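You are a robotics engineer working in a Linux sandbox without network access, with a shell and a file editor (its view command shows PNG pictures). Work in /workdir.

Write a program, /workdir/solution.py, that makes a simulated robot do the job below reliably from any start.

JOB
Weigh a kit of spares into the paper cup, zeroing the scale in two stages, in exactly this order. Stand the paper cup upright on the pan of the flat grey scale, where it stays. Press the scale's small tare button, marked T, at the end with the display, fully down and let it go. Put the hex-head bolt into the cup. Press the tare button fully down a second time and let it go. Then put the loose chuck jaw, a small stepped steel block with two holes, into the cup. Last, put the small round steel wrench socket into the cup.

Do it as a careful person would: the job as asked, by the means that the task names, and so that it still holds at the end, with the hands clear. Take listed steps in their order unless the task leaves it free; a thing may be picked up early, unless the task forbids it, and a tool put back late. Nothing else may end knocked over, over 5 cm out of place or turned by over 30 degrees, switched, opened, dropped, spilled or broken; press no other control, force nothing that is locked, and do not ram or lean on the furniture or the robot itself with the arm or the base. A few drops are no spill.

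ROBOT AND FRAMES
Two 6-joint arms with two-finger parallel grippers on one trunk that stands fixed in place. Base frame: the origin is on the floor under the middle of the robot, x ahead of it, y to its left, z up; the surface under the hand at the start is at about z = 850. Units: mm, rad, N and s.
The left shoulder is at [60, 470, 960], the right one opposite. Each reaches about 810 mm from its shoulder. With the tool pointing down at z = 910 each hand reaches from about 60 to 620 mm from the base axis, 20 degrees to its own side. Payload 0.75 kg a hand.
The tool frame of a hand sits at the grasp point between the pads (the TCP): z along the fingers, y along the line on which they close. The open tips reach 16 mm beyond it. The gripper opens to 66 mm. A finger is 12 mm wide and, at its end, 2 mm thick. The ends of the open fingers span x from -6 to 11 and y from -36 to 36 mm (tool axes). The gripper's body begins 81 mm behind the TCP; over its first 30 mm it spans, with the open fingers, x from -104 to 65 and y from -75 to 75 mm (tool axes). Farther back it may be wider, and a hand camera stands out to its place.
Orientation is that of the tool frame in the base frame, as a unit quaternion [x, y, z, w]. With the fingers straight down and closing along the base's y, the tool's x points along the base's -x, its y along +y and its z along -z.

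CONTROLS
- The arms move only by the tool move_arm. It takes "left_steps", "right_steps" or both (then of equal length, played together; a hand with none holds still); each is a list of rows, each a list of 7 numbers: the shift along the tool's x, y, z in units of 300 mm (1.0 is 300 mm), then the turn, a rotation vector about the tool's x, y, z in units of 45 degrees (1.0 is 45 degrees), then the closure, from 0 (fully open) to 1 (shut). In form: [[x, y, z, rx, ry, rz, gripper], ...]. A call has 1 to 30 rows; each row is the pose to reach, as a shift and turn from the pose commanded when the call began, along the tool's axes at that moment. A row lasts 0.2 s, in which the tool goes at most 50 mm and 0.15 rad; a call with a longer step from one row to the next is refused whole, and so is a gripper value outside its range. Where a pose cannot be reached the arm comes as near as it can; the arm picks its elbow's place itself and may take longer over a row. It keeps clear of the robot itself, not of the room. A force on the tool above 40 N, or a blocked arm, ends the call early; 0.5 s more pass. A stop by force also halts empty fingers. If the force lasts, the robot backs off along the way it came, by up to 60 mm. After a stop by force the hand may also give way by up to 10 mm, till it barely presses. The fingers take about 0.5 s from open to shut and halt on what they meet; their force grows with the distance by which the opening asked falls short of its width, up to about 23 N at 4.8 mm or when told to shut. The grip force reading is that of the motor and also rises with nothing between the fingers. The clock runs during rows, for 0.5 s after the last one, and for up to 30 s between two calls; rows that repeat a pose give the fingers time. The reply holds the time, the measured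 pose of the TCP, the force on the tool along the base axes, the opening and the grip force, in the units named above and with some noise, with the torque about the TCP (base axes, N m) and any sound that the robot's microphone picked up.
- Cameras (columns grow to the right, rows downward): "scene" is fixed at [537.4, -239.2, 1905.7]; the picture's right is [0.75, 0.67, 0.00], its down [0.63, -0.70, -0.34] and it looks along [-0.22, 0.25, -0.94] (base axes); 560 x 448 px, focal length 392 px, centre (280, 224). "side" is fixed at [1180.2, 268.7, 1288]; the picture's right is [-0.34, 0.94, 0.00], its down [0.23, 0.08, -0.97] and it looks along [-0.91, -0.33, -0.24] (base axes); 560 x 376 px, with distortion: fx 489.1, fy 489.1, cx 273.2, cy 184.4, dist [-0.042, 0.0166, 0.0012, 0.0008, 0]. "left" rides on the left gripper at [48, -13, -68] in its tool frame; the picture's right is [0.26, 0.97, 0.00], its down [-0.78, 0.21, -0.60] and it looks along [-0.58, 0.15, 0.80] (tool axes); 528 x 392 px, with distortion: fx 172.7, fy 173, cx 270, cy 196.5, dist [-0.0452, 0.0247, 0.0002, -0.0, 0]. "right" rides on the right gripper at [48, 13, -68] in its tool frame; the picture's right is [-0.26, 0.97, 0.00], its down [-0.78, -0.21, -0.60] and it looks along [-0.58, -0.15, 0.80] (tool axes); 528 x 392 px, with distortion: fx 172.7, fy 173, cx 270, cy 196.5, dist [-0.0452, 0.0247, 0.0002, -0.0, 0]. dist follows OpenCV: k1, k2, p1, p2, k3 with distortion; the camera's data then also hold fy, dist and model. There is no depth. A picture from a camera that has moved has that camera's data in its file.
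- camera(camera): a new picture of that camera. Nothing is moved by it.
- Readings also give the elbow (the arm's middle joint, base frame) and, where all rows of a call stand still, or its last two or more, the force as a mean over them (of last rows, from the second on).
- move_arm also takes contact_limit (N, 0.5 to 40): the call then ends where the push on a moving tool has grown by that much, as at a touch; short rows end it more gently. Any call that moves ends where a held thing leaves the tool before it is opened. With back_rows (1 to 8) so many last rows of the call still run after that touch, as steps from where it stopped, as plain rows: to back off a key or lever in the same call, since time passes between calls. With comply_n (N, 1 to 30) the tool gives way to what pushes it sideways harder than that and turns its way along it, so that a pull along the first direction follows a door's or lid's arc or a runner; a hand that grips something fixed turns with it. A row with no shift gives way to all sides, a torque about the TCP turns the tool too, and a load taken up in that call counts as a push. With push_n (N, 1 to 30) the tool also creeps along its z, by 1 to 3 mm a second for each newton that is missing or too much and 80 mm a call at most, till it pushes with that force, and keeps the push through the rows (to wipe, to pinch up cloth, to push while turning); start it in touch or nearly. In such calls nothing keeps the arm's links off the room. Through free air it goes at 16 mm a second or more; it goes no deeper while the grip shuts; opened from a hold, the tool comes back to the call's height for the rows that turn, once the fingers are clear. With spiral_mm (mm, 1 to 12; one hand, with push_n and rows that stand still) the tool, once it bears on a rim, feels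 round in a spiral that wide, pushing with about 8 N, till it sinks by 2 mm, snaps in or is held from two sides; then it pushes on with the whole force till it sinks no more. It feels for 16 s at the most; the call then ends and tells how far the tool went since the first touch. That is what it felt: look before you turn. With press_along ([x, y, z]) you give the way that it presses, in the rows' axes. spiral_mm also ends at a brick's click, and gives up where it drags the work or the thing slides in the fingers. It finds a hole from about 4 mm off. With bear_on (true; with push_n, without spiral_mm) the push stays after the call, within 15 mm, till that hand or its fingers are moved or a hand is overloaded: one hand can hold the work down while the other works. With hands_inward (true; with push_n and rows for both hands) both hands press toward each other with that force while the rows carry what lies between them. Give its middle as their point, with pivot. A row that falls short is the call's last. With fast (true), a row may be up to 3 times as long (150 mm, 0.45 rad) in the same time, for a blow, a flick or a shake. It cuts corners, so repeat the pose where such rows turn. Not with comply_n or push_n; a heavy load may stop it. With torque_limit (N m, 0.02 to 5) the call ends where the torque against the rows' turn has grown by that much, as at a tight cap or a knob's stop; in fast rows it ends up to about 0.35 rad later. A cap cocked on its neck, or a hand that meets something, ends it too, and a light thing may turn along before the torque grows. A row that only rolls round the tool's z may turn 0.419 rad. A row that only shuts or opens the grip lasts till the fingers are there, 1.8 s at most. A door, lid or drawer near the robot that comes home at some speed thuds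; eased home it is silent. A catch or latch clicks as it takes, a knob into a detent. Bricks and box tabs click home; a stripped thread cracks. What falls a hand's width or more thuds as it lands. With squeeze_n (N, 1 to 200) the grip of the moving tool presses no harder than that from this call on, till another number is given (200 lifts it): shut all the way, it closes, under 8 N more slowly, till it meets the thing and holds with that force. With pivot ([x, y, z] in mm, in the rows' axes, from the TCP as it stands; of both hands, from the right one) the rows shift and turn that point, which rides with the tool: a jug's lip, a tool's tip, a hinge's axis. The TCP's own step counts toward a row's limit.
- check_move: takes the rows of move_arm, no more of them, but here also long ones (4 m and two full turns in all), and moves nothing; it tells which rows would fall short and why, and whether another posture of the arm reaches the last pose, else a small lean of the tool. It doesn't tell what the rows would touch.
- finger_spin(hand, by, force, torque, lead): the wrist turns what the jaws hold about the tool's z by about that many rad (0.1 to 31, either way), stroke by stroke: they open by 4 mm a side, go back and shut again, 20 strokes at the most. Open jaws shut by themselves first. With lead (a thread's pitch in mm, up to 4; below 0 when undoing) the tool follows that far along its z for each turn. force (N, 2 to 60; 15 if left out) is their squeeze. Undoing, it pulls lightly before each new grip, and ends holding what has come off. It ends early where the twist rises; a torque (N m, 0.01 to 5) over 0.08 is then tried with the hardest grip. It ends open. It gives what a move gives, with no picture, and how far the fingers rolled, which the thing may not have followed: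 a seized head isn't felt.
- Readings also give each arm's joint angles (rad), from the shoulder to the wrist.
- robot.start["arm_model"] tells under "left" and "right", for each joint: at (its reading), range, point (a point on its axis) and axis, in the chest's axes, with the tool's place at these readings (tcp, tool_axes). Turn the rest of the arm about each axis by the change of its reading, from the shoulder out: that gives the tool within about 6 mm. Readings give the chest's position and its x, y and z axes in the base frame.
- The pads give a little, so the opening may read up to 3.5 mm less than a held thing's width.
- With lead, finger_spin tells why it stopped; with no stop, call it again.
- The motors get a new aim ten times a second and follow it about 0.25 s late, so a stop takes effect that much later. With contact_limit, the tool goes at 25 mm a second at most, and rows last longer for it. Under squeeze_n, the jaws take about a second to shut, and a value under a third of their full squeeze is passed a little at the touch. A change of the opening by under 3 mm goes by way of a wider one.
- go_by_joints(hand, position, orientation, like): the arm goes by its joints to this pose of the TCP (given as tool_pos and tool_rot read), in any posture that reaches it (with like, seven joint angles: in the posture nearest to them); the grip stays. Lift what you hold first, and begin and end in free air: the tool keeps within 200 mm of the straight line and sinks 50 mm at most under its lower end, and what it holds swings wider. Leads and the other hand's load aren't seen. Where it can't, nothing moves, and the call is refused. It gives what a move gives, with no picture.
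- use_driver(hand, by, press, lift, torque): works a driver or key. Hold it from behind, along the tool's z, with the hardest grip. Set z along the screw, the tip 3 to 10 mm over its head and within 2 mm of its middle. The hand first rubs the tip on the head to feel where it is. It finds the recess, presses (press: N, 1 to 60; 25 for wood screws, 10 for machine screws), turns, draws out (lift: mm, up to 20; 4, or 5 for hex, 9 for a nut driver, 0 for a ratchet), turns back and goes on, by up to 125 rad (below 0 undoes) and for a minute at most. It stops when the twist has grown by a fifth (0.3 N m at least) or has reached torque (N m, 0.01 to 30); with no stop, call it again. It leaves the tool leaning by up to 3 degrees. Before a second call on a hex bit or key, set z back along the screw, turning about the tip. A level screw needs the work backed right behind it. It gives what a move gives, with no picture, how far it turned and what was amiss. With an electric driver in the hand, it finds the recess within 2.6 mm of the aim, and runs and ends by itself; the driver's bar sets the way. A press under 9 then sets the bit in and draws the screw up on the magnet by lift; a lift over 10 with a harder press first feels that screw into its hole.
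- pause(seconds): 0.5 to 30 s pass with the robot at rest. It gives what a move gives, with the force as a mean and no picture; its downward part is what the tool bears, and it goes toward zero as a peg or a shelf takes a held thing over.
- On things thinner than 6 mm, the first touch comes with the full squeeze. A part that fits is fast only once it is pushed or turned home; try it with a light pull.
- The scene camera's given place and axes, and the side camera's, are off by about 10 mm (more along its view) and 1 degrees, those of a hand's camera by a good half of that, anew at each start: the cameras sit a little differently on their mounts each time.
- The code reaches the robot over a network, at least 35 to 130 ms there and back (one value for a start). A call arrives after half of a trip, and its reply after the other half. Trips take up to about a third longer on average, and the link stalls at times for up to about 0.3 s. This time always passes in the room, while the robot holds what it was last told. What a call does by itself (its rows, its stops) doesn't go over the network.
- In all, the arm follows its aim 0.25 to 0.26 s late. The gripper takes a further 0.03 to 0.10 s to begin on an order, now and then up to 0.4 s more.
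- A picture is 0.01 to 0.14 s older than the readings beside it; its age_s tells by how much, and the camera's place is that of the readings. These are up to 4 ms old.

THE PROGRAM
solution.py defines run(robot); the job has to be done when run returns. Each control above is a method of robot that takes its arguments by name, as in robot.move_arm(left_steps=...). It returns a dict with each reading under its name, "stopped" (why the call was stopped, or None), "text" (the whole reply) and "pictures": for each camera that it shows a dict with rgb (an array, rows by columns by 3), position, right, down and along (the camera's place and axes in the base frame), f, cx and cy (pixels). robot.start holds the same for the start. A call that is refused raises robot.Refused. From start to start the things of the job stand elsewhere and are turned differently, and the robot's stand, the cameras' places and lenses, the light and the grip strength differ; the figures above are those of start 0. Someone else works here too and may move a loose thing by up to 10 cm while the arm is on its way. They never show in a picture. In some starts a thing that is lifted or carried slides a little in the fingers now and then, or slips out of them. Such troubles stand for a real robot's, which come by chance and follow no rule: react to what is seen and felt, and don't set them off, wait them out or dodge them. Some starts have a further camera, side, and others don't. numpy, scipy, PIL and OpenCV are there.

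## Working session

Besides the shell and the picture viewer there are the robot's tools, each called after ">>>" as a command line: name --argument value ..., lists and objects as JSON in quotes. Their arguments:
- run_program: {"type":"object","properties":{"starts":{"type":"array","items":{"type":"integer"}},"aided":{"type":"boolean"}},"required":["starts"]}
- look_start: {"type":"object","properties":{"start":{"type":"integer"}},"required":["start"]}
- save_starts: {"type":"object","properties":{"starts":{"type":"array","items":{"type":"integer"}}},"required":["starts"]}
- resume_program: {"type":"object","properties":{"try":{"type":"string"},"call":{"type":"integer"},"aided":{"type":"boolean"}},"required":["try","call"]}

Start 0 reads:
clock: 0.0
left_tool_pos: [269.6, 107.8, 1149.4]
left_tool_rot: [0.001, 1.0, 0.004, -0.003]
left_wrist_force: [-1.0, 0.3, 0.8]
left_moment: [-0.05, -0.01, 0.01]
left_finger_gap: 66.1
left_grasp_force: 0.1
left_joint angles: [1.045, 0.302, 0.0, 0.857, 0.003, 1.995, 1.044]
left_elbow: [133.0, 343.8, 1229.1]
right_tool_pos: [264.7, -119.7, 1148.9]
right_tool_rot: [-0.001, 1.0, -0.005, -0.003]
right_wrist_force: [-0.5, -0.7, 0.3]
right_moment: [0.05, -0.04, -0.02]
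right_finger_gap: 66.1
right_grasp_force: 0.1
right_joint angles: [1.04, 0.241, 0.0, 0.949, 0.002, 1.963, 1.038]
right_elbow: [124.9, -359.1, 1237.0]
chest position: [-0.0, -0.0, 960.0]
chest axes: [[1.0, 0.0, 0.0], [0.0, 1.0, 0.0], [0.0, 0.0, 1.0]]
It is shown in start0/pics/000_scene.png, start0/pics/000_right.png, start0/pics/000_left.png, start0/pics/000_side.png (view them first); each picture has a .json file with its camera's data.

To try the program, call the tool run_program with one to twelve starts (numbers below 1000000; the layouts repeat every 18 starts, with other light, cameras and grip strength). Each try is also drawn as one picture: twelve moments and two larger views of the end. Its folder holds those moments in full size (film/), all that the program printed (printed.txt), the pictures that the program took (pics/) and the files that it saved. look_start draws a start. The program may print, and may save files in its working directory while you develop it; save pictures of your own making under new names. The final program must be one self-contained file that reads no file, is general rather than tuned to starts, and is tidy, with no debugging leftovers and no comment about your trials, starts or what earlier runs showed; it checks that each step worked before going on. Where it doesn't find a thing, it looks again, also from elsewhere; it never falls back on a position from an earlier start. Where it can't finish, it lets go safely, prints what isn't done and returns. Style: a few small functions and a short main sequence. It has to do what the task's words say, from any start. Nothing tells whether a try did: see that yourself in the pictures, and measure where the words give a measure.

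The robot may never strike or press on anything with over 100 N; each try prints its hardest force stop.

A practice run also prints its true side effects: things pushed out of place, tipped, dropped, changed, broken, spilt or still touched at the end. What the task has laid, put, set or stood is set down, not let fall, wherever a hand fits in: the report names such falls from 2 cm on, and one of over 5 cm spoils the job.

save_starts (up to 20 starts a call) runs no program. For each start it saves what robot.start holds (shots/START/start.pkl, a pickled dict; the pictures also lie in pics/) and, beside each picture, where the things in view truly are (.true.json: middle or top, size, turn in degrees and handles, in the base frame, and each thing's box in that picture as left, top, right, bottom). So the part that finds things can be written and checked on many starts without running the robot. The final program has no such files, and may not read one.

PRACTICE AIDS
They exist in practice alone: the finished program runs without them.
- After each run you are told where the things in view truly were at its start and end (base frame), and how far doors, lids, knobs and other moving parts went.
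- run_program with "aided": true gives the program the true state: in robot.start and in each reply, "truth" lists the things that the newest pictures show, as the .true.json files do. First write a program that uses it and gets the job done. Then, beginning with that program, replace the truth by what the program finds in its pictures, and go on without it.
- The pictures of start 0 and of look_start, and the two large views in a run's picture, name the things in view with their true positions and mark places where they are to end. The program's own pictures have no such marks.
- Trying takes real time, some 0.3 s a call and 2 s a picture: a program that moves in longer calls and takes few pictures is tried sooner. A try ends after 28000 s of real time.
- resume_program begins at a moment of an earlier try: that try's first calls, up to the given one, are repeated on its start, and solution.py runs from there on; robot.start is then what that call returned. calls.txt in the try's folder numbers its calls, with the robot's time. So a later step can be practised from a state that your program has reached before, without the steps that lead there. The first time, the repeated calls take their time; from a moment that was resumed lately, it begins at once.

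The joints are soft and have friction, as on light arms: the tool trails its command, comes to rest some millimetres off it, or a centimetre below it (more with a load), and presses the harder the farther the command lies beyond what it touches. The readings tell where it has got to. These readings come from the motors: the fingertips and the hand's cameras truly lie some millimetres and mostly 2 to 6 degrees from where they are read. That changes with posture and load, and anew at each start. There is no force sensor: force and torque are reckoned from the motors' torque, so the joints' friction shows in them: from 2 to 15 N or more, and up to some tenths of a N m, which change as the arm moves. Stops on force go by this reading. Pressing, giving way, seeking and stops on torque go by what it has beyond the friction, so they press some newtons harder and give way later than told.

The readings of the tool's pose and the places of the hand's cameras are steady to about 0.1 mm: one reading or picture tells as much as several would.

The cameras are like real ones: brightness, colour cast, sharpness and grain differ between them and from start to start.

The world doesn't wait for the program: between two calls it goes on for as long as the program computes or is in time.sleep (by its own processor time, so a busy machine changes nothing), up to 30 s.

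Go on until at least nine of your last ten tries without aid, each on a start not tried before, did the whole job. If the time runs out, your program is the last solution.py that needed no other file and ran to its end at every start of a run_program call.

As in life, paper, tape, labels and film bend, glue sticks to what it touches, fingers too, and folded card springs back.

```bash
cd /workdir; ls -laR . | head -60; cat start0/pics/*.json; nproc; free -g; python3 -V; pip list 2>/dev/null
```

```text
.:
total 16
drwxr-xr-x  4 agent agent 4096 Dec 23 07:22 .
drwxr-xr-x 22 root  root  4096 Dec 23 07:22 ..
drwxr-xr-x  2 agent agent 4096 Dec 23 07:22 pics
drwxr-xr-x  3 agent agent 4096 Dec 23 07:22 start0

./pics:
total 8
drwxr-xr-x 2 agent agent 4096 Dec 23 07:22 .
drwxr-xr-x 4 agent agent 4096 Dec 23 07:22 ..

./start0:
total 12
drwxr-xr-x 3 agent agent 4096 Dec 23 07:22 .
drwxr-xr-x 4 agent agent 4096 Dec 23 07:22 ..
drwxr-xr-x 2 agent agent 4096 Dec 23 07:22 pics

./start0/pics:
total 1220
drwxr-xr-x 2 agent agent   4096 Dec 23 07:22 .
drwxr-xr-x 3 agent agent   4096 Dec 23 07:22 ..
-rw-r--r-- 1 agent agent    269 Jan  1  1970 000_left.json
-rw-r--r-- 1 agent agent 314058 Jan  1  1970 000_left.png
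-rw-r--r-- 1 agent agent    273 Jan  1  1970 000_right.json
-rw-r--r-- 1 agent agent 273395 Jan  1  1970 000_right.png
-rw-r--r-- 1 agent agent    195 Jan  1  1970 000_scene.json
-rw-r--r-- 1 agent agent 377067 Jan  1  1970 000_scene.png
-rw-r--r-- 1 agent agent    273 Jan  1  1970 000_side.json
-rw-r--r-- 1 agent agent 249968 Jan  1  1970 000_side.png
{"position": [222.4, 94.6, 1217.9], "right": [-0.255, 0.9669, 0.0097], "down": [0.7799, 0.1997, 0.5933], "along": [0.5717, 0.1589, -0.805], "f": 172.7, "cx": 270.0, "cy": 196.5, "fy": 173.0, "dist": [-0.0452, 0.0247, 0.0002, -0.0, 0], "model": "radial", "age_s": 0.021}{"position": [217.9, -105.9, 1215.5], "right": [0.2539, 0.9671, -0.01], "down": [0.7799, -0.1986, 0.5936], "along": [0.5721, -0.1585, -0.8047], "f": 172.7, "cx": 270.0, "cy": 196.5, "fy": 173.0, "dist": [-0.0452, 0.0247, 0.0002, -0.0, 0], "model": "radial", "age_s": 0.055}{"position": [537.4, -239.2, 1905.7], "right": [0.7468, 0.665, 0.0], "down": [0.6261, -0.7031, -0.3371], "along": [-0.2242, 0.2518, -0.9415], "f": 392.3, "cx": 280.0, "cy": 224.0, "age_s": 0.035}{"position": [1180.2, 268.7, 1288.0], "right": [-0.3366, 0.9417, 0.0], "down": [0.2295, 0.082, -0.9699], "along": [-0.9133, -0.3264, -0.2437], "f": 489.1, "cx": 273.2, "cy": 184.4, "fy": 489.1, "dist": [-0.042, 0.0166, 0.0012, 0.0008, 0], "model": "radial", "age_s": 0.036}2
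               total        used        free      shared  buff/cache   available
Mem:               3           0           3           0           0           3
Swap:              0           0           0
Python 3.13.15
```

View /workdir/start0/pics/000_scene.png

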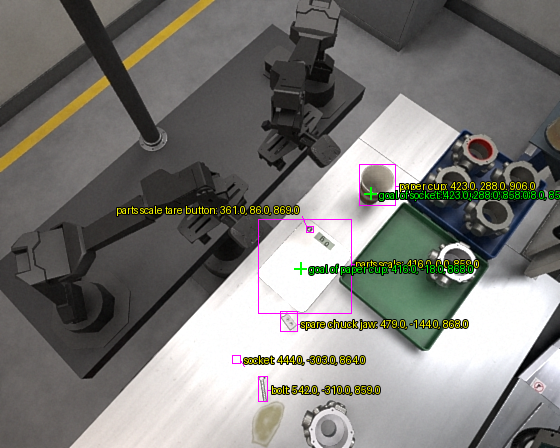

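View /workdir/start0/pics/000_right.png

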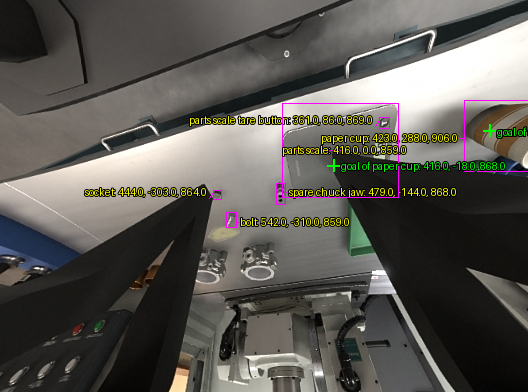

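View /workdir/start0/pics/000_left.png

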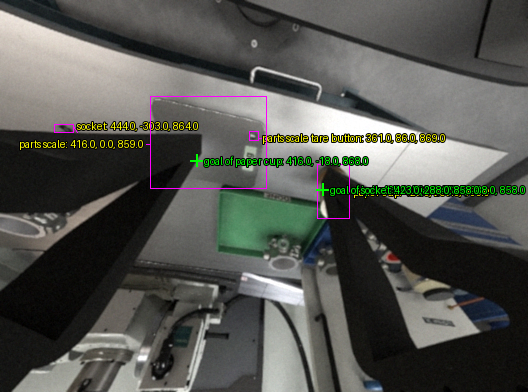

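View /workdir/start0/pics/000_side.png

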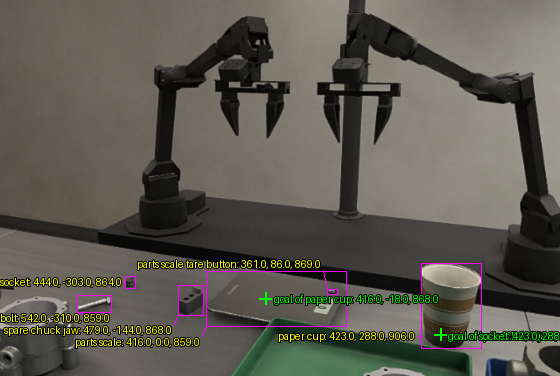

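>>> save_starts --starts '[0,1,2,3,4,5,6,7,8,9,10,11,12,13,14,15,16,17,18,19]'

```text
shots/0: start.pkl, pics/000_scene.true.json, pics/000_right.true.json, pics/000_left.true.json, pics/000_side.true.json
shots/1: start.pkl, pics/000_scene.true.json, pics/000_right.true.json, pics/000_left.true.json, pics/000_side.true.json
shots/2: start.pkl, pics/000_scene.true.json, pics/000_right.true.json, pics/000_left.true.json, pics/000_side.true.json
shots/3: start.pkl, pics/000_scene.true.json, pics/000_right.true.json, pics/000_left.true.json, pics/000_side.true.json
shots/4: start.pkl, pics/000_scene.true.json, pics/000_right.true.json, pics/000_left.true.json, pics/000_side.true.json
shots/5: start.pkl, pics/000_scene.true.json, pics/000_right.true.json, pics/000_left.true.json, pics/000_side.true.json
shots/6: start.pkl, pics/000_scene.true.json, pics/000_right.true.json, pics/000_left.true.json, pics/000_side.true.json
shots/7: start.pkl, pics/000_scene.true.json, pics/000_right.true.json, pics/000_left.true.json, pics/000_side.true.json
shots/8: start.pkl, pics/000_scene.true.json, pics/000_right.true.json, pics/000_left.true.json, pics/000_side.true.json
shots/9: start.pkl, pics/000_scene.true.json, pics/000_right.true.json, pics/000_left.true.json, pics/000_side.true.json
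shots/10: start.pkl, pics/000_scene.true.json, pics/000_right.true.json, pics/000_left.true.json, pics/000_side.true.json
shots/11: start.pkl, pics/000_scene.true.json, pics/000_right.true.json, pics/000_left.true.json, pics/000_side.true.json
shots/12: start.pkl, pics/000_scene.true.json, pics/000_right.true.json, pics/000_left.true.json, pics/000_side.true.json
shots/13: start.pkl, pics/000_scene.true.json, pics/000_right.true.json, pics/000_left.true.json, pics/000_side.true.json
shots/14: start.pkl, pics/000_scene.true.json, pics/000_right.true.json, pics/000_left.true.json, pics/000_side.true.json
shots/15: start.pkl, pics/000_scene.true.json, pics/000_right.true.json, pics/000_left.true.json, pics/000_side.true.json
shots/16: start.pkl, pics/000_scene.true.json, pics/000_right.true.json, pics/000_left.true.json, pics/000_side.true.json
shots/17: start.pkl, pics/000_scene.true.json, pics/000_right.true.json, pics/000_left.true.json, pics/000_side.true.json
shots/18: start.pkl, pics/000_scene.true.json, pics/000_right.true.json, pics/000_left.true.json, pics/000_side.true.json
shots/19: start.pkl, pics/000_scene.true.json, pics/000_right.true.json, pics/000_left.true.json, pics/000_side.true.json
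```

```bash
cd /workdir; ls -R shots/0; cat shots/0/pics/000_scene.true.json; python3 -c "
import pickle
d=pickle.load(open('shots/0/start.pkl','rb'))
for k,v in d.items():
    if k=='pictures':
        for c,p in v.items(): print(c,{a:(b.shape if a=='rgb' else b) for a,b in p.items()})
    else: print(k,repr(v))
"; python3 -c "
import numpy, scipy, cv2, PIL; print(numpy.__version__, scipy.__version__, cv2.__version__, PIL.__version__)"; python3 -c "help('modules')" 2>/dev/null | head -100; which gcc g++ cc clang
```

```text
shots/0:
pics
start.pkl

shots/0/pics:
000_left.json
000_left.png
000_left.true.json
000_right.json
000_right.png
000_right.true.json
000_scene.json
000_scene.png
000_scene.true.json
000_side.json
000_side.png
000_side.true.json
{"time_s": 0.0, "things": [{"name": "paper cup", "centre": [423.0, 288.0, 906.0], "size": [90.0, 88.0, 112.0], "yaw": -170.0, "tilt": 0, "foot_top_z": [850.0, 962.0], "box": [359, 164, 395, 205]}, {"name": "parts scale pan", "top": [416.0, -18.0, 868.0], "size": [146.0, 140.0], "yaw": -180.0}, {"name": "parts scale tare button", "centre": [361.0, 86.0, 869.0], "handles": [[361.0, 86.0, 871.0]], "moves": "slides", "axis": [0.0, 0.0, -1.0], "now": -0.0, "shut_open": [0.0, 2.0], "box": [306, 226, 313, 232]}, {"name": "bolt", "centre": [542.0, -310.0, 859.0], "size": [58.0, 20.0, 17.0], "yaw": -40.0, "tilt": 0, "foot_top_z": [850.0, 867.0], "box": [258, 376, 267, 401]}, {"name": "spare chuck jaw", "centre": [479.0, -144.0, 868.0], "size": [50.0, 21.0, 36.0], "yaw": -12.0, "tilt": 0, "foot_top_z": [850.0, 886.0], "box": [280, 311, 297, 331]}, {"name": "socket", "centre": [444.0, -303.0, 864.0], "size": [26.0, 23.0, 28.0], "yaw": 167.0, "tilt": 0, "foot_top_z": [850.0, 878.0], "box": [232, 355, 240, 363]}, {"name": "parts scale",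 "centre": [416.0, 0.0, 859.0], "size": [170.0, 220.0, 18.0], "yaw": -180.0, "tilt": 0, "foot_top_z": [850.0, 868.0], "box": [258, 219, 351, 313]}]}stopped None
text 'clock: 0.0\nleft_tool_pos: [269.6, 107.8, 1149.4]\nleft_tool_rot: [0.001, 1.0, 0.004, -0.003]\nleft_wrist_force: [-1.0, 0.3, 0.8]\nleft_moment: [-0.05, -0.01, 0.01]\nleft_finger_gap: 66.1\nleft_grasp_force: 0.1\nleft_joint angles: [1.045, 0.302, 0.0, 0.857, 0.003, 1.995, 1.044]\nleft_elbow: [133.0, 343.8, 1229.1]\nright_tool_pos: [264.7, -119.7, 1148.9]\nright_tool_rot: [-0.001, 1.0, -0.005, -0.003]\nright_wrist_force: [-0.5, -0.7, 0.3]\nright_moment: [0.05, -0.04, -0.02]\nright_finger_gap: 66.1\nright_grasp_force: 0.1\nright_joint angles: [1.04, 0.241, 0.0, 0.949, 0.002, 1.963, 1.038]\nright_elbow: [124.9, -359.1, 1237.0]\nchest position: [-0.0, -0.0, 960.0]\nchest axes: [[1.0, 0.0, 0.0], [0.0, 1.0, 0.0], [0.0, 0.0, 1.0]]'
clock 0.0
left_tool_pos [269.6, 107.8, 1149.4]
left_tool_rot [0.001, 1.0, 0.004, -0.003]
left_wrist_force [-1.0, 0.3, 0.8]
left_moment [-0.05, -0.01, 0.01]
left_finger_gap 66.1
left_grasp_force 0.1
left_joint angles [1.045, 0.302, 0.0, 0.857, 0.003, 1.995, 1.044]
left_elbow [133.0, 343.8, 1229.1]
right_tool_pos [264.7, -119.7, 1148.9]
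right_tool_rot [-0.001, 1.0, -0.005, -0.003]
right_wrist_force [-0.5, -0.7, 0.3]
right_moment [0.05, -0.04, -0.02]
right_finger_gap 66.1
right_grasp_force 0.1
right_joint angles [1.04, 0.241, 0.0, 0.949, 0.002, 1.963, 1.038]
right_elbow [124.9, -359.1, 1237.0]
chest position [-0.0, -0.0, 960.0]
chest axes [[1.0, 0.0, 0.0], [0.0, 1.0, 0.0], [0.0, 0.0, 1.0]]
scene {'position': array([ 537.4, -239.2, 1905.7]), 'right': array([0.7468, 0.665 , 0.    ]), 'down': array([ 0.6261, -0.7031, -0.3371]), 'along': array([-0.2242,  0.2518, -0.9415]), 'f': 392.3, 'cx': 280.0, 'cy': 224.0, 'age_s': 0.035, 'rgb': (448, 560, 3)}
right {'position': array([ 217.9, -105.9, 1215.5]), 'right': array([ 0.2539,  0.9671, -0.01  ]), 'down': array([ 0.7799, -0.1986,  0.5936]), 'along': array([ 0.5721, -0.1585, -0.8047]), 'f': 172.7, 'cx': 270.0, 'cy': 196.5, 'fy': 173.0, 'dist': array([-0.0452,  0.0247,  0.0002, -0.    ,  0.    ]), 'model': 'radial', 'age_s': 0.055, 'rgb': (392, 528, 3)}
left {'position': array([ 222.4,   94.6, 1217.9]), 'right': array([-0.255 ,  0.9669,  0.0097]), 'down': array([0.7799, 0.1997, 0.5933]), 'along': array([ 0.5717,  0.1589, -0.805 ]), 'f': 172.7, 'cx': 270.0, 'cy': 196.5, 'fy': 173.0, 'dist': array([-0.0452,  0.0247,  0.0002, -0.    ,  0.    ]), 'model': 'radial', 'age_s': 0.021, 'rgb': (392, 528, 3)}
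side {'position': array([1180.2,  268.7, 1288. ]), 'right': array([-0.3366,  0.9417,  0.    ]), 'down': array([ 0.2295,  0.082 , -0.9699]), 'along': array([-0.9133, -0.3264, -0.2437]), 'f': 489.1, 'cx': 273.2, 'cy': 184.4, 'fy': 489.1, 'dist': array([-0.042 ,  0.0166,  0.0012,  0.0008,  0.    ]), 'model': 'radial', 'age_s': 0.036, 'rgb': (376, 560, 3)}
arm_model {'left': {'at': [1.0451, 0.30142, 0.0, 0.85643, 0.00297, 1.99491, 1.04423], 'range': [[-3.05433, 3.05433], [-1.81514, 1.22173], [0.0, 0.0], [0.03491, 3.10669], [-3.05433, 3.05433], [-1.8326, 2.19911], [-3.05433, 3.05433]], 'point': [[60.0, 470.0, -48.0], [60.0, 470.0, 0.0], [60.0, 470.0, 0.0], [133.2, 343.8, 268.8], [225.1, 185.3, 349.1], [271.1, 106.1, 389.2], [270.3, 106.9, 284.5]], 'axis': [[0.0, 0.0, -1.0], [0.865, 0.5018, 0.0], [0.0, 0.0, 0.0], [0.865, 0.5018, 0.0], [-0.4596, 0.7923, -0.4013], [0.8656, 0.5007, -0.0028], [0.008, -0.0082, 0.9999]], 'slides': [False, False, False, False, False, False, False], 'tcp': [269.6, 107.7, 189.5], 'tool_axes': [[-1.0, 0.0014, 0.0072], [0.0014, 1.0, 0.0082], [-0.0072, 0.0082, -0.9999]]}, 'right': {'at': [1.04109, 0.24016, 0.0, 0.94998, 0.00244, 1.9628, 1.03917], 'range': [[-3.05433, 3.05433], [-1.81514, 1.22173], [0.0, 0.0], [0.03491, 3.10669], [-3.05433, 3.05433], [-1.8326, 2.19911], [-3.05433, 3.05433]], 'point': [[60.0, -470.0, -48.1], [60.0, -470.0, 0.0], [60.0, -470.0, 0.0], [125.3, -358.5, 277.2], [219.1, -198.3, 351.5], [266.0, -118.1, 388.7], [265.2, -119.1, 283.9]], 'axis': [[0.0, 0.0, 1.0], [-0.8629, 0.5053, 0.0], [0.0, 0.0, 0.0], [-0.8629, 0.5053, 0.0], [0.4692, 0.8012, 0.3715], [-0.8634, 0.5045, 0.0023], [-0.0077, -0.0087, -0.9999]], 'slides': [False, False, False, False, False, False, False], 'tcp': [264.6, -119.9, 188.9], 'tool_axes': [[-1.0, -0.002, 0.007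], [-0.002, 1.0, -0.0087], [-0.0069, -0.0087, -0.9999]]}}
2.3.5 1.16.1 4.12.0 12.3.0

Please wait a moment while I gather a list of all available modules...

OpenGL              _stat               fcntl               readline
PIL                 _statistics         filecmp             reprlib
__future__          _string             fileinput           resource
__hello__           _strptime           fnmatch             rlcompleter
__phello__          _struct             fractions           robot_link
_abc                _suggestions        fsspec              runpy
_aix_support        _symtable           ftplib              sched
_android_support    _sysconfig          functools           scipy
_apple_support      _sysconfigdata__linux_x86_64-linux-gnu gc                  secrets
_ast                _testbuffer         genericpath         select
_asyncio            _testcapi           getopt              selectors
_bisect             _testclinic         getpass             shelve
_blake2             _testclinic_limited gettext             shlex
_bz2                _testexternalinspection glfw                shutil
_codecs             _testimportmultiple glob                signal
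_codecs_cn          _testinternalcapi   graphlib            site
_codecs_hk          _testlimitedcapi    grp                 smtplib
_codecs_iso2022     _testmultiphase     gzip                socket
_codecs_jp          _testsinglephase    hashlib             socketserver
_codecs_kr          _thread             heapq               sqlite3
_codecs_tw          _threading_local    hmac                sre_compile
_collections        _tokenize           html                sre_constants
_collections_abc    _tracemalloc        http                sre_parse
_colorize           _typing             idlelib             ssl
_compat_pickle      _uuid               imaplib             stat
_compression        _warnings           importlib           statistics
_contextvars        _weakref            importlib_resources string
_csv                _weakrefset         inspect             stringprep
_ctypes             _xxtestfuzz         io                  struct
_ctypes_test        _zoneinfo           ipaddress           subprocess
_curses             abc                 itertools           symtable
_curses_panel       absl                json                sys
_datetime           antigravity         keyword             sysconfig
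_dbm                argparse            linecache           syslog
_decimal            array               locale              tabnanny
_elementtree        ast                 logging             tarfile
_functools          asyncio             lzma                tempfile
_gdbm               atexit              mailbox             termios
_hashlib            base64              marshal             test
_heapq              bdb                 math                textwrap
_imp                binascii            mimetypes           this
_interpchannels     bisect              mmap                threading
_interpqueues       builtins            modulefinder        time
_interpreters       bz2                 mujoco              timeit
_io                 cProfile            multiprocessing     tkinter
_ios_support        calendar            netrc               token
_json               cmath               ntpath              tokenize
_locale             cmd                 nturl2path          tomllib
_lsprof             code                numbers             trace
_lzma               codecs              numpy               traceback
_markupbase         codeop              opcode              tracemalloc
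_md5                collections         operator            tty
_multibytecodec     colorsys            optparse            turtle
_multiprocessing    compileall          os                  turtledemo
_opcode             concurrent          pathlib             types
_opcode_metadata    configparser        pdb                 typing
_operator           contextlib          pickle              typing_extensions
_osx_support        contextvars         pickletools         unicodedata
_pickle             copy                pkgutil             unittest
_posixshmem         copyreg             platform            urllib
_posixsubprocess    csv                 plistlib            uuid
_py_abc             ctypes              poplib              venv
_pydatetime         curses              posix               warnings
_pydecimal          cv2                 posixpath           wave
_pyio               dataclasses         pprint              weakref
_pylong             datetime            profile             webbrowser
_pyrepl             dbm                 pstats              wsgiref
_queue              decimal             pty                 xml
_random             difflib             pwd                 xmlrpc
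_sha1               dis                 py_compile          xxlimited
_sha2               doctest             pyclbr              xxlimited_35
_sha3               email               pydoc               xxsubtype
_signal             encodings           pydoc_data          zipapp
_sitebuiltins       ensurepip           pyexpat             zipfile
_socket             enum                queue               zipimport
_sqlite3            errno               quopri              zipp
_sre                etils               random              zlib
_ssl                faulthandler        re                  zoneinfo

Enter any module name to get more help.  Or, type "modules spam" to search
for modules whose name or summary contain the string "spam".
which: no gcc in (/usr/local/sbin:/usr/local/bin:/usr/sbin:/usr/bin:/sbin:/bin)
which: no g++ in (/usr/local/sbin:/usr/local/bin:/usr/sbin:/usr/bin:/sbin:/bin)
which: no cc in (/usr/local/sbin:/usr/local/bin:/usr/sbin:/usr/bin:/sbin:/bin)
which: no clang in (/usr/local/sbin:/usr/local/bin:/usr/sbin:/usr/bin:/sbin:/bin)
```

```bash
cd /workdir; mkdir -p dev view; cat > dev/common.py <<'E'
import json,pickle,numpy as np,cv2,glob,os
def load(s): return pickle.load(open(f'/workdir/shots/{s}/start.pkl','rb'))
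def truth(s):
    T={}
    for f in sorted(glob.glob(f'/workdir/shots/{s}/pics/*.true.json')):
        cam=os.path.basename(f).split('_')[1].split('.')[0]
        for t in json.load(open(f))['things']:
            e=T.setdefault(t['name'],dict(t)); e.setdefault('boxes',{})[cam]=t.get('box')
    return T
def save(name,img): cv2.imwrite(f'/workdir/view/{name}.png',np.ascontiguousarray(img[...,::-1]))
def grid(ims,n):
    h=max(i.shape[0] for i in ims); w=max(i.shape[1] for i in ims)
    o=np.zeros((h*((len(ims)+n-1)//n),w*n,3),np.uint8)
    for k,i in enumerate(ims): o[k//n*h:k//n*h+i.shape[0],k%n*w:k%n*w+i.shape[1]]=i
    return o
def label(im,t):
    im=np.ascontiguousarray(im).copy(); cv2.putText(im,str(t),(4,16),0,.55,(255,0,255),2); return im
E
cd dev; python3 -c "
from common import *
for s in range(20):
    T=truth(s); d=load(s)
    print(s, list(d['pictures']), d['left_tool_pos'], d['right_tool_pos'], d['chest position'], d['pictures']['scene']['position'], d['pictures']['scene']['f'], d['pictures']['left']['f'], d['pictures']['left']['rgb'].shape)
    for n,t in T.items(): print('    ',n,t.get('centre',t.get('top')),t.get('size'),t.get('yaw'),t.get('tilt'),t.get('foot_top_z'))
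for k in range(3):
    save(f'scenes{k}',grid([label(load(s)['pictures']['scene']['rgb'],s) for s in range(k*6,k*6+6)],3))
"
```

```text
0 ['scene', 'right', 'left', 'side'] [269.6, 107.8, 1149.4] [264.7, -119.7, 1148.9] [-0.0, -0.0, 960.0] [ 537.4 -239.2 1905.7] 392.3 172.7 (392, 528, 3)
     paper cup [423.0, 288.0, 906.0] [90.0, 88.0, 112.0] -170.0 0 [850.0, 962.0]
     parts scale pan [416.0, -18.0, 868.0] [146.0, 140.0] -180.0 None None
     parts scale tare button [361.0, 86.0, 869.0] None None None None
     bolt [542.0, -310.0, 859.0] [58.0, 20.0, 17.0] -40.0 0 [850.0, 867.0]
     spare chuck jaw [479.0, -144.0, 868.0] [50.0, 21.0, 36.0] -12.0 0 [850.0, 886.0]
     socket [444.0, -303.0, 864.0] [26.0, 23.0, 28.0] 167.0 0 [850.0, 878.0]
     parts scale [416.0, 0.0, 859.0] [170.0, 220.0, 18.0] -180.0 0 [850.0, 868.0]
1 ['scene', 'right', 'left', 'side'] [297.8, 193.0, 1149.5] [300.5, -470.1, 1158.3] [-0.0, 0.1, 959.9] [ 559.6  -71.3 1942.6] 526.0 172.7 (392, 528, 3)
     paper cup [377.0, 388.0, 906.0] [90.0, 88.0, 112.0] 155.0 0 [850.0, 962.0]
     parts scale pan [366.0, 82.0, 868.0] [146.0, 140.0] -180.0 None None
     parts scale tare button [311.0, 186.0, 869.0] None None None None
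     bolt [392.0, -229.0, 859.0] [58.0, 20.0, 17.0] -112.0 0 [850.0, 867.0]
     spare chuck jaw [311.0, -76.0, 868.0] [50.0, 21.0, 36.0] -3.0 0 [850.0, 886.0]
     socket [446.0, -47.0, 864.0] [26.0, 23.0, 28.0] -108.0 0 [850.0, 878.0]
     parts scale [366.0, 100.0, 859.0] [170.0, 220.0, 18.0] -180.0 0 [850.0, 868.0]
     pin gauge [531.0, -576.0, 893.0] [6.0, 6.0, 70.0] -90.0 0 [858.0, 928.0]
     hex key [516.0, -450.0, 852.0] [95.0, 36.0, 5.0] -78.0 0 [850.0, 855.0]
     pin gauge block [531.0, -640.0, 865.0] [170.0, 50.0, 30.0] -90.0 0 [850.0, 880.0]
     parts tray [603.0, 275.0, 867.0] [300.0, 285.0, 35.0] -90.0 0 [850.0, 885.0]
     left table drawer [432.0, 240.0, 726.0] None None None None
2 ['scene', 'right', 'left', 'side'] [300.6, 470.1, 1173.8] [296.6, -295.9, 1175.8] [0.1, 0.1, 960.2] [ 281.4  216.8 1974. ] 563.3 172.7 (392, 528, 3)
     paper cup [378.0, 148.0, 906.0] [90.0, 88.0, 112.0] 12.0 0 [850.0, 962.0]
     parts scale pan [450.0, -157.0, 868.0] [146.0, 140.0] 180.0 None None
     parts scale tare button [395.0, -53.0, 869.0] None None None None
     bolt [447.0, -325.0, 859.0] [58.0, 20.0, 17.0] -156.0 0 [850.0, 867.0]
     spare chuck jaw [323.0, -260.0, 868.0] [50.0, 21.0, 36.0] -104.0 0 [850.0, 886.0]
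     socket [371.0, -335.0, 864.0] [26.0, 23.0, 28.0] -131.0 0 [850.0, 878.0]
     parts scale [450.0, -139.0, 859.0] [170.0, 220.0, 18.0] 180.0 0 [850.0, 868.0]
     red-marked casting [614.0, 425.0, 898.0] [127.0, 127.0, 88.0] -92.0 0 [854.0, 942.0]
3 ['scene', 'right', 'left', 'side'] [262.8, 122.8, 1148.8] [281.1, -73.2, 1148.1] [0.0, 0.1, 960.0] [ 579.5 -100.5 1887.5] 518.5 172.7 (392, 528, 3)
     paper cup [341.0, 337.0, 906.0] [90.0, 88.0, 112.0] 176.0 0 [850.0, 962.0]
     parts scale pan [372.0, 32.0, 868.0] [146.0, 140.0] 180.0 None None
     parts scale tare button [317.0, 136.0, 869.0] None None None None
     bolt [557.0, -189.0, 859.0] [58.0, 20.0, 17.0] -80.0 0 [850.0, 867.0]
     spare chuck jaw [337.0, -134.0, 868.0] [50.0, 21.0, 36.0] -108.0 0 [850.0, 886.0]
     socket [443.0, -227.0, 864.0] [26.0, 23.0, 28.0] 78.0 0 [850.0, 878.0]
     parts scale [372.0, 50.0, 859.0] [170.0, 220.0, 18.0] 180.0 0 [850.0, 868.0]
4 ['scene', 'right', 'left', 'side'] [280.0, 77.1, 1147.8] [254.5, -139.3, 1149.2] [-0.1, 0.2, 960.1] [ 631.   -48.2 1871.5] 554.8 172.7 (392, 528, 3)
     paper cup [421.0, 221.0, 906.0] [90.0, 88.0, 112.0] 52.0 0 [850.0, 962.0]
     parts scale pan [420.0, -18.0, 868.0] [146.0, 140.0] 180.0 None None
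     parts scale tare button [365.0, 86.0, 869.0] None None None None
     bolt [466.0, -330.0, 859.0] [58.0, 20.0, 17.0] 133.0 0 [850.0, 867.0]
     spare chuck jaw [301.0, -96.0, 868.0] [50.0, 21.0, 36.0] -108.0 0 [850.0, 886.0]
     socket [485.0, -244.0, 864.0] [26.0, 23.0, 28.0] -53.0 0 [850.0, 878.0]
     parts scale [420.0, 0.0, 859.0] [170.0, 220.0, 18.0] 180.0 0 [850.0, 868.0]
5 ['scene', 'right', 'left', 'side'] [269.7, 107.5, 1148.5] [263.4, -121.6, 1149.4] [-0.1, -0.1, 960.1] [ 487.1  -37.4 2261. ] 615.4 172.7 (392, 528, 3)
     paper cup [293.0, 205.0, 906.0] [90.0, 88.0, 112.0] 104.0 0 [850.0, 962.0]
     parts scale pan [350.0, -18.0, 868.0] [146.0, 140.0] -180.0 None None
     parts scale tare button [295.0, 86.0, 869.0] None None None None
     bolt [428.0, -326.0, 859.0] [58.0, 20.0, 17.0] -51.0 0 [850.0, 867.0]
     spare chuck jaw [269.0, -197.0, 868.0] [50.0, 21.0, 36.0] 136.0 0 [850.0, 886.0]
     socket [411.0, -180.0, 864.0] [26.0, 23.0, 28.0] 1.0 0 [850.0, 878.0]
     parts scale [350.0, 0.0, 859.0] [170.0, 220.0, 18.0] -180.0 0 [850.0, 868.0]
     parts tray [587.0, 175.0, 867.0] [300.0, 285.0, 35.0] -90.0 0 [850.0, 885.0]
     left table drawer [382.0, 140.0, 726.0] None None None None
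6 ['scene', 'right', 'left', 'side'] [300.4, 469.7, 1158.1] [296.2, -296.5, 1149.9] [0.1, -0.1, 959.9] [ 536.    74.4 2021.7] 436.1 172.7 (392, 528, 3)
     paper cup [474.0, 126.0, 906.0] [90.0, 88.0, 112.0] -66.0 0 [850.0, 962.0]
     parts scale pan [450.0, -133.0, 868.0] [146.0, 140.0] 180.0 None None
     parts scale tare button [395.0, -29.0, 869.0] None None None None
     bolt [447.0, -453.0, 859.0] [58.0, 20.0, 17.0] -95.0 0 [850.0, 867.0]
     spare chuck jaw [360.0, -379.0, 868.0] [50.0, 21.0, 36.0] 180.0 0 [850.0, 886.0]
     socket [301.0, -381.0, 864.0] [26.0, 23.0, 28.0] 57.0 0 [850.0, 878.0]
     parts scale [450.0, -115.0, 859.0] [170.0, 220.0, 18.0] 180.0 0 [850.0, 868.0]
     red-marked casting [614.0, 449.0, 898.0] [127.0, 127.0, 88.0] -92.0 0 [854.0, 942.0]
     raw casting [615.0, 312.0, 898.0] [127.0, 127.0, 88.0] -87.0 0 [854.0, 942.0]
7 ['scene', 'right', 'left', 'side'] [300.2, 469.8, 1157.9] [286.1, -208.9, 1150.0] [0.0, -0.0, 960.0] [ -17.1  276.8 1910.1] 552.8 172.7 (392, 528, 3)
     paper cup [307.0, 165.0, 906.0] [90.0, 88.0, 112.0] -100.0 0 [850.0, 962.0]
     parts scale pan [400.0, -49.0, 868.0] [146.0, 140.0] 180.0 None None
     parts scale tare button [345.0, 55.0, 869.0] None None None None
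     bolt [361.0, -219.0, 859.0] [58.0, 20.0, 17.0] 53.0 0 [850.0, 867.0]
     spare chuck jaw [362.0, -294.0, 868.0] [50.0, 21.0, 36.0] -132.0 0 [850.0, 886.0]
     socket [248.0, -356.0, 864.0] [26.0, 23.0, 28.0] -80.0 0 [850.0, 878.0]
     parts scale [400.0, -31.0, 859.0] [170.0, 220.0, 18.0] 180.0 0 [850.0, 868.0]
     red-marked casting [564.0, 533.0, 898.0] [127.0, 127.0, 88.0] -92.0 0 [854.0, 942.0]
     raw casting [565.0, 396.0, 898.0] [127.0, 127.0, 88.0] -87.0 0 [854.0, 942.0]
8 ['scene', 'right', 'left', 'side'] [258.3, 132.8, 1175.8] [264.4, -120.2, 1149.0] [0.2, 0.1, 960.0] [ 466.3    7.3 1893. ] 526.9 172.7 (392, 528, 3)
     paper cup [381.0, 287.0, 906.0] [90.0, 88.0, 112.0] -126.0 0 [850.0, 962.0]
     parts scale pan [400.0, -41.0, 868.0] [146.0, 140.0] -180.0 None None
     parts scale tare button [345.0, 63.0, 869.0] None None None None
     bolt [533.0, -172.0, 859.0] [58.0, 20.0, 17.0] -27.0 0 [850.0, 867.0]
     spare chuck jaw [267.0, -128.0, 868.0] [50.0, 21.0, 36.0] -22.0 0 [850.0, 886.0]
     socket [330.0, -253.0, 864.0] [26.0, 23.0, 28.0] -131.0 0 [850.0, 878.0]
     parts scale [400.0, -23.0, 859.0] [170.0, 220.0, 18.0] -180.0 0 [850.0, 868.0]
9 ['scene', 'right', 'left', 'side'] [307.9, 175.9, 1148.9] [281.2, -72.8, 1147.9] [0.0, -0.0, 960.0] [ 463.3   85.3 2217.7] 615.4 172.7 (392, 528, 3)
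     paper cup [334.0, 239.0, 906.0] [90.0, 88.0, 112.0] 38.0 0 [850.0, 962.0]
     parts scale pan [365.0, 32.0, 868.0] [146.0, 140.0] 180.0 None None
     parts scale tare button [310.0, 136.0, 869.0] None None None None
     bolt [495.0, -166.0, 859.0] [58.0, 20.0, 17.0] -16.0 0 [850.0, 867.0]
     spare chuck jaw [298.0, -222.0, 868.0] [50.0, 21.0, 36.0] 61.0 0 [850.0, 886.0]
     socket [367.0, -93.0, 864.0] [26.0, 23.0, 28.0] -97.0 0 [850.0, 878.0]
     parts scale [365.0, 50.0, 859.0] [170.0, 220.0, 18.0] 180.0 0 [850.0, 868.0]
     parts tray [602.0, 225.0, 867.0] [300.0, 285.0, 35.0] -90.0 0 [850.0, 885.0]
     left table drawer [382.0, 190.0, 726.0] None None None None
     raw casting [530.0, 477.0, 898.0] [127.0, 127.0, 88.0] -87.0 0 [854.0, 942.0]
     machined pump housing [660.0, 294.0, 898.0] [127.0, 127.0, 88.0] -87.0 0 [854.0, 942.0]
10 ['scene', 'right', 'left', 'side'] [300.7, 470.2, 1157.6] [255.4, -137.2, 1149.2] [0.2, 0.0, 960.0] [ 404.8  -42.2 2019.1] 573.0 172.7 (392, 528, 3)
     paper cup [441.0, 248.0, 906.0] [90.0, 88.0, 112.0] -170.0 0 [850.0, 962.0]
     parts scale pan [450.0, -84.0, 868.0] [146.0, 140.0] 180.0 None None
     parts scale tare button [395.0, 20.0, 869.0] None None None None
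     bolt [480.0, -396.0, 859.0] [58.0, 20.0, 17.0] 80.0 0 [850.0, 867.0]
     spare chuck jaw [336.0, -251.0, 868.0] [50.0, 21.0, 36.0] -129.0 0 [850.0, 886.0]
     socket [473.0, -311.0, 864.0] [26.0, 23.0, 28.0] -49.0 0 [850.0, 878.0]
     parts scale [450.0, -66.0, 859.0] [170.0, 220.0, 18.0] 180.0 0 [850.0, 868.0]
     red-marked casting [614.0, 498.0, 898.0] [127.0, 127.0, 88.0] -92.0 0 [854.0, 942.0]
     raw casting [615.0, 361.0, 898.0] [127.0, 127.0, 88.0] -87.0 0 [854.0, 942.0]
11 ['scene', 'right', 'left', 'side'] [302.9, 184.3, 1149.5] [300.7, -469.7, 1158.6] [0.1, -0.2, 960.0] [ 428.9 -156.3 2302.8] 615.4 172.7 (392, 528, 3)
     paper cup [419.0, 337.0, 906.0] [90.0, 88.0, 112.0] 52.0 0 [850.0, 962.0]
     parts scale pan [414.0, 32.0, 868.0] [146.0, 140.0] -180.0 None None
     parts scale tare button [359.0, 136.0, 869.0] None None None None
     bolt [502.0, -127.0, 859.0] [58.0, 20.0, 17.0] 165.0 0 [850.0, 867.0]
     spare chuck jaw [380.0, -156.0, 868.0] [50.0, 21.0, 36.0] 68.0 0 [850.0, 886.0]
     socket [293.0, -75.0, 864.0] [26.0, 23.0, 28.0] 173.0 0 [850.0, 878.0]
     parts scale [414.0, 50.0, 859.0] [170.0, 220.0, 18.0] -180.0 0 [850.0, 868.0]
     hex key [564.0, -500.0, 852.0] [95.0, 36.0, 5.0] -78.0 0 [850.0, 855.0]
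     pin gauge [579.0, -626.0, 893.0] [6.0, 6.0, 70.0] -90.0 0 [858.0, 928.0]
     left table drawer [432.0, 190.0, 726.0] None None None None
12 ['scene', 'right', 'left', 'side'] [299.6, 190.1, 1149.0] [300.7, -469.9, 1158.2] [0.1, -0.1, 959.8] [ 667.2  -45.1 1898.6] 410.8 172.7 (392, 528, 3)
     paper cup [338.0, 368.0, 906.0] [90.0, 88.0, 112.0] 91.0 0 [850.0, 962.0]
     parts scale pan [362.0, 32.0, 868.0] [146.0, 140.0] -180.0 None None
     parts scale tare button [307.0, 136.0, 869.0] None None None None
     bolt [511.0, -113.0, 859.0] [58.0, 20.0, 17.0] -146.0 0 [850.0, 867.0]
     spare chuck jaw [301.0, -148.0, 868.0] [50.0, 21.0, 36.0] 116.0 0 [850.0, 886.0]
     socket [323.0, -236.0, 864.0] [26.0, 23.0, 28.0] -48.0 0 [850.0, 878.0]
     parts scale [362.0, 50.0, 859.0] [170.0, 220.0, 18.0] -180.0 0 [850.0, 868.0]
     hex key [512.0, -500.0, 852.0] [95.0, 36.0, 5.0] -78.0 0 [850.0, 855.0]
     pin gauge [527.0, -626.0, 893.0] [6.0, 6.0, 70.0] -90.0 0 [858.0, 928.0]
     parts tray [599.0, 225.0, 867.0] [300.0, 285.0, 35.0] -90.0 0 [850.0, 885.0]
     pin gauge block [527.0, -690.0, 865.0] [170.0, 50.0, 30.0] -90.0 0 [850.0, 880.0]
     machined pump housing [639.0, -400.0, 894.0] [127.0, 127.0, 88.0] -114.0 0 [850.0, 938.0]
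     left table drawer [432.0, 190.0, 726.0] None None None None
     raw casting [527.0, 477.0, 898.0] [127.0, 127.0, 88.0] -87.0 0 [854.0, 942.0]
13 ['scene', 'right', 'left', 'side'] [305.1, 181.2, 1149.0] [279.4, -79.3, 1147.9] [0.0, -0.0, 960.0] [ 555.   176.4 1836.9] 555.2 172.7 (392, 528, 3)
     paper cup [382.0, 317.0, 906.0] [90.0, 88.0, 112.0] -7.0 0 [850.0, 962.0]
     parts scale pan [426.0, 32.0, 868.0] [146.0, 140.0] -180.0 None None
     parts scale tare button [371.0, 136.0, 869.0] None None None None
     bolt [419.0, -115.0, 859.0] [58.0, 20.0, 17.0] -155.0 0 [850.0, 867.0]
     spare chuck jaw [451.0, -183.0, 868.0] [50.0, 21.0, 36.0] 80.0 0 [850.0, 886.0]
     socket [384.0, -208.0, 864.0] [26.0, 23.0, 28.0] 142.0 0 [850.0, 878.0]
     parts scale [426.0, 50.0, 859.0] [170.0, 220.0, 18.0] -180.0 0 [850.0, 868.0]
14 ['scene', 'right', 'left', 'side'] [277.4, 85.3, 1148.9] [294.1, -198.4, 1149.4] [0.0, -0.3, 959.9] [ 498.1   35.6 1891. ] 517.4 172.7 (392, 528, 3)
     paper cup [324.0, 192.0, 906.0] [90.0, 88.0, 112.0] 175.0 0 [850.0, 962.0]
     parts scale pan [400.0, -28.0, 868.0] [146.0, 140.0] 180.0 None None
     parts scale tare button [345.0, 76.0, 869.0] None None None None
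     bolt [501.0, -247.0, 859.0] [58.0, 20.0, 17.0] -18.0 0 [850.0, 867.0]
     spare chuck jaw [319.0, -284.0, 868.0] [50.0, 21.0, 36.0] 169.0 0 [850.0, 886.0]
     socket [385.0, -331.0, 864.0] [26.0, 23.0, 28.0] -2.0 0 [850.0, 878.0]
     parts scale [400.0, -10.0, 859.0] [170.0, 220.0, 18.0] 180.0 0 [850.0, 868.0]
     left table drawer [382.0, 90.0, 726.0] None None None None
15 ['scene', 'right', 'left', 'side'] [276.8, 86.0, 1148.2] [261.6, -125.7, 1148.9] [-0.1, 0.0, 960.1] [ 599.   -37.7 1855.2] 562.3 172.7 (392, 528, 3)
     paper cup [356.0, 209.0, 906.0] [90.0, 88.0, 112.0] -45.0 0 [850.0, 962.0]
     parts scale pan [382.0, -18.0, 868.0] [146.0, 140.0] -180.0 None None
     parts scale tare button [327.0, 86.0, 869.0] None None None None
     bolt [530.0, -106.0, 859.0] [58.0, 20.0, 17.0] 88.0 0 [850.0, 867.0]
     spare chuck jaw [342.0, -230.0, 868.0] [50.0, 21.0, 36.0] 69.0 0 [850.0, 886.0]
     socket [452.0, -320.0, 864.0] [26.0, 23.0, 28.0] 131.0 0 [850.0, 878.0]
     parts scale [382.0, 0.0, 859.0] [170.0, 220.0, 18.0] -180.0 0 [850.0, 868.0]
16 ['scene', 'right', 'left', 'side'] [275.2, 94.4, 1148.0] [285.8, -209.0, 1149.8] [0.1, -0.0, 959.9] [ 538.9   66.2 1849.4] 538.1 172.7 (392, 528, 3)
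     paper cup [377.0, 196.0, 906.0] [90.0, 88.0, 112.0] 158.0 0 [850.0, 962.0]
     parts scale pan [367.0, -68.0, 868.0] [146.0, 140.0] 180.0 None None
     parts scale tare button [312.0, 36.0, 869.0] None None None None
     bolt [442.0, -217.0, 859.0] [58.0, 20.0, 17.0] 168.0 0 [850.0, 867.0]
     spare chuck jaw [330.0, -260.0, 868.0] [50.0, 21.0, 36.0] -40.0 0 [850.0, 886.0]
     socket [461.0, -267.0, 864.0] [26.0, 23.0, 28.0] 44.0 0 [850.0, 878.0]
     parts scale [367.0, -50.0, 859.0] [170.0, 220.0, 18.0] 180.0 0 [850.0, 868.0]
     parts tray [604.0, 125.0, 867.0] [300.0, 285.0, 35.0] -90.0 0 [850.0, 885.0]
     left table drawer [432.0, 90.0, 726.0] None None None None
17 ['scene', 'right', 'left', 'side'] [280.7, 75.3, 1148.3] [301.7, -185.5, 1150.2] [-0.0, 0.1, 959.9] [ 493.2  -41.2 1904.3] 600.1 172.7 (392, 528, 3)
     paper cup [330.0, 203.0, 906.0] [90.0, 88.0, 112.0] -28.0 0 [850.0, 962.0]
     parts scale pan [375.0, -18.0, 868.0] [146.0, 140.0] 180.0 None None
     parts scale tare button [320.0, 86.0, 869.0] None None None None
     bolt [479.0, -306.0, 859.0] [58.0, 20.0, 17.0] 19.0 0 [850.0, 867.0]
     spare chuck jaw [312.0, -182.0, 868.0] [50.0, 21.0, 36.0] 144.0 0 [850.0, 886.0]
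     socket [305.0, -324.0, 864.0] [26.0, 23.0, 28.0] 141.0 0 [850.0, 878.0]
     parts scale [375.0, 0.0, 859.0] [170.0, 220.0, 18.0] 180.0 0 [850.0, 868.0]
18 ['scene', 'right', 'left', 'side'] [273.3, 98.0, 1149.1] [262.9, -122.9, 1148.6] [0.2, -0.1, 959.9] [ 551.6 -189.5 1915.6] 404.8 172.7 (392, 528, 3)
     paper cup [423.0, 288.0, 906.0] [90.0, 88.0, 112.0] -170.0 0 [850.0, 962.0]
     parts scale pan [416.0, -18.0, 868.0] [146.0, 140.0] 180.0 None None
     parts scale tare button [361.0, 86.0, 869.0] None None None None
     bolt [542.0, -310.0, 859.0] [58.0, 20.0, 17.0] -40.0 0 [850.0, 867.0]
     spare chuck jaw [479.0, -144.0, 868.0] [50.0, 21.0, 36.0] -12.0 0 [850.0, 886.0]
     socket [444.0, -303.0, 864.0] [26.0, 23.0, 28.0] 167.0 0 [850.0, 878.0]
     parts scale [416.0, 0.0, 859.0] [170.0, 220.0, 18.0] 180.0 0 [850.0, 868.0]
19 ['scene', 'right', 'left', 'side'] [306.7, 285.3, 1149.8] [300.6, -470.3, 1158.7] [0.1, 0.1, 959.9] [ 609.1   25.9 1926.1] 402.6 172.7 (392, 528, 3)
     paper cup [377.0, 388.0, 906.0] [90.0, 88.0, 112.0] 155.0 0 [850.0, 962.0]
     parts scale pan [366.0, 82.0, 868.0] [146.0, 140.0] -180.0 None None
     parts scale tare button [311.0, 186.0, 869.0] None None None None
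     bolt [392.0, -229.0, 859.0] [58.0, 20.0, 17.0] -112.0 0 [850.0, 867.0]
     spare chuck jaw [311.0, -76.0, 868.0] [50.0, 21.0, 36.0] -3.0 0 [850.0, 886.0]
     socket [446.0, -47.0, 864.0] [26.0, 23.0, 28.0] -108.0 0 [850.0, 878.0]
     parts scale [366.0, 100.0, 859.0] [170.0, 220.0, 18.0] -180.0 0 [850.0, 868.0]
     pin gauge [531.0, -576.0, 893.0] [6.0, 6.0, 70.0] -90.0 0 [858.0, 928.0]
     hex key [516.0, -450.0, 852.0] [95.0, 36.0, 5.0] -78.0 0 [850.0, 855.0]
     pin gauge block [531.0, -640.0, 865.0] [170.0, 50.0, 30.0] -90.0 0 [850.0, 880.0]
     parts tray [603.0, 275.0, 867.0] [300.0, 285.0, 35.0] -90.0 0 [850.0, 885.0]
     raw casting [531.0, 527.0, 898.0] [127.0, 127.0, 88.0] -87.0 0 [854.0, 942.0]
```

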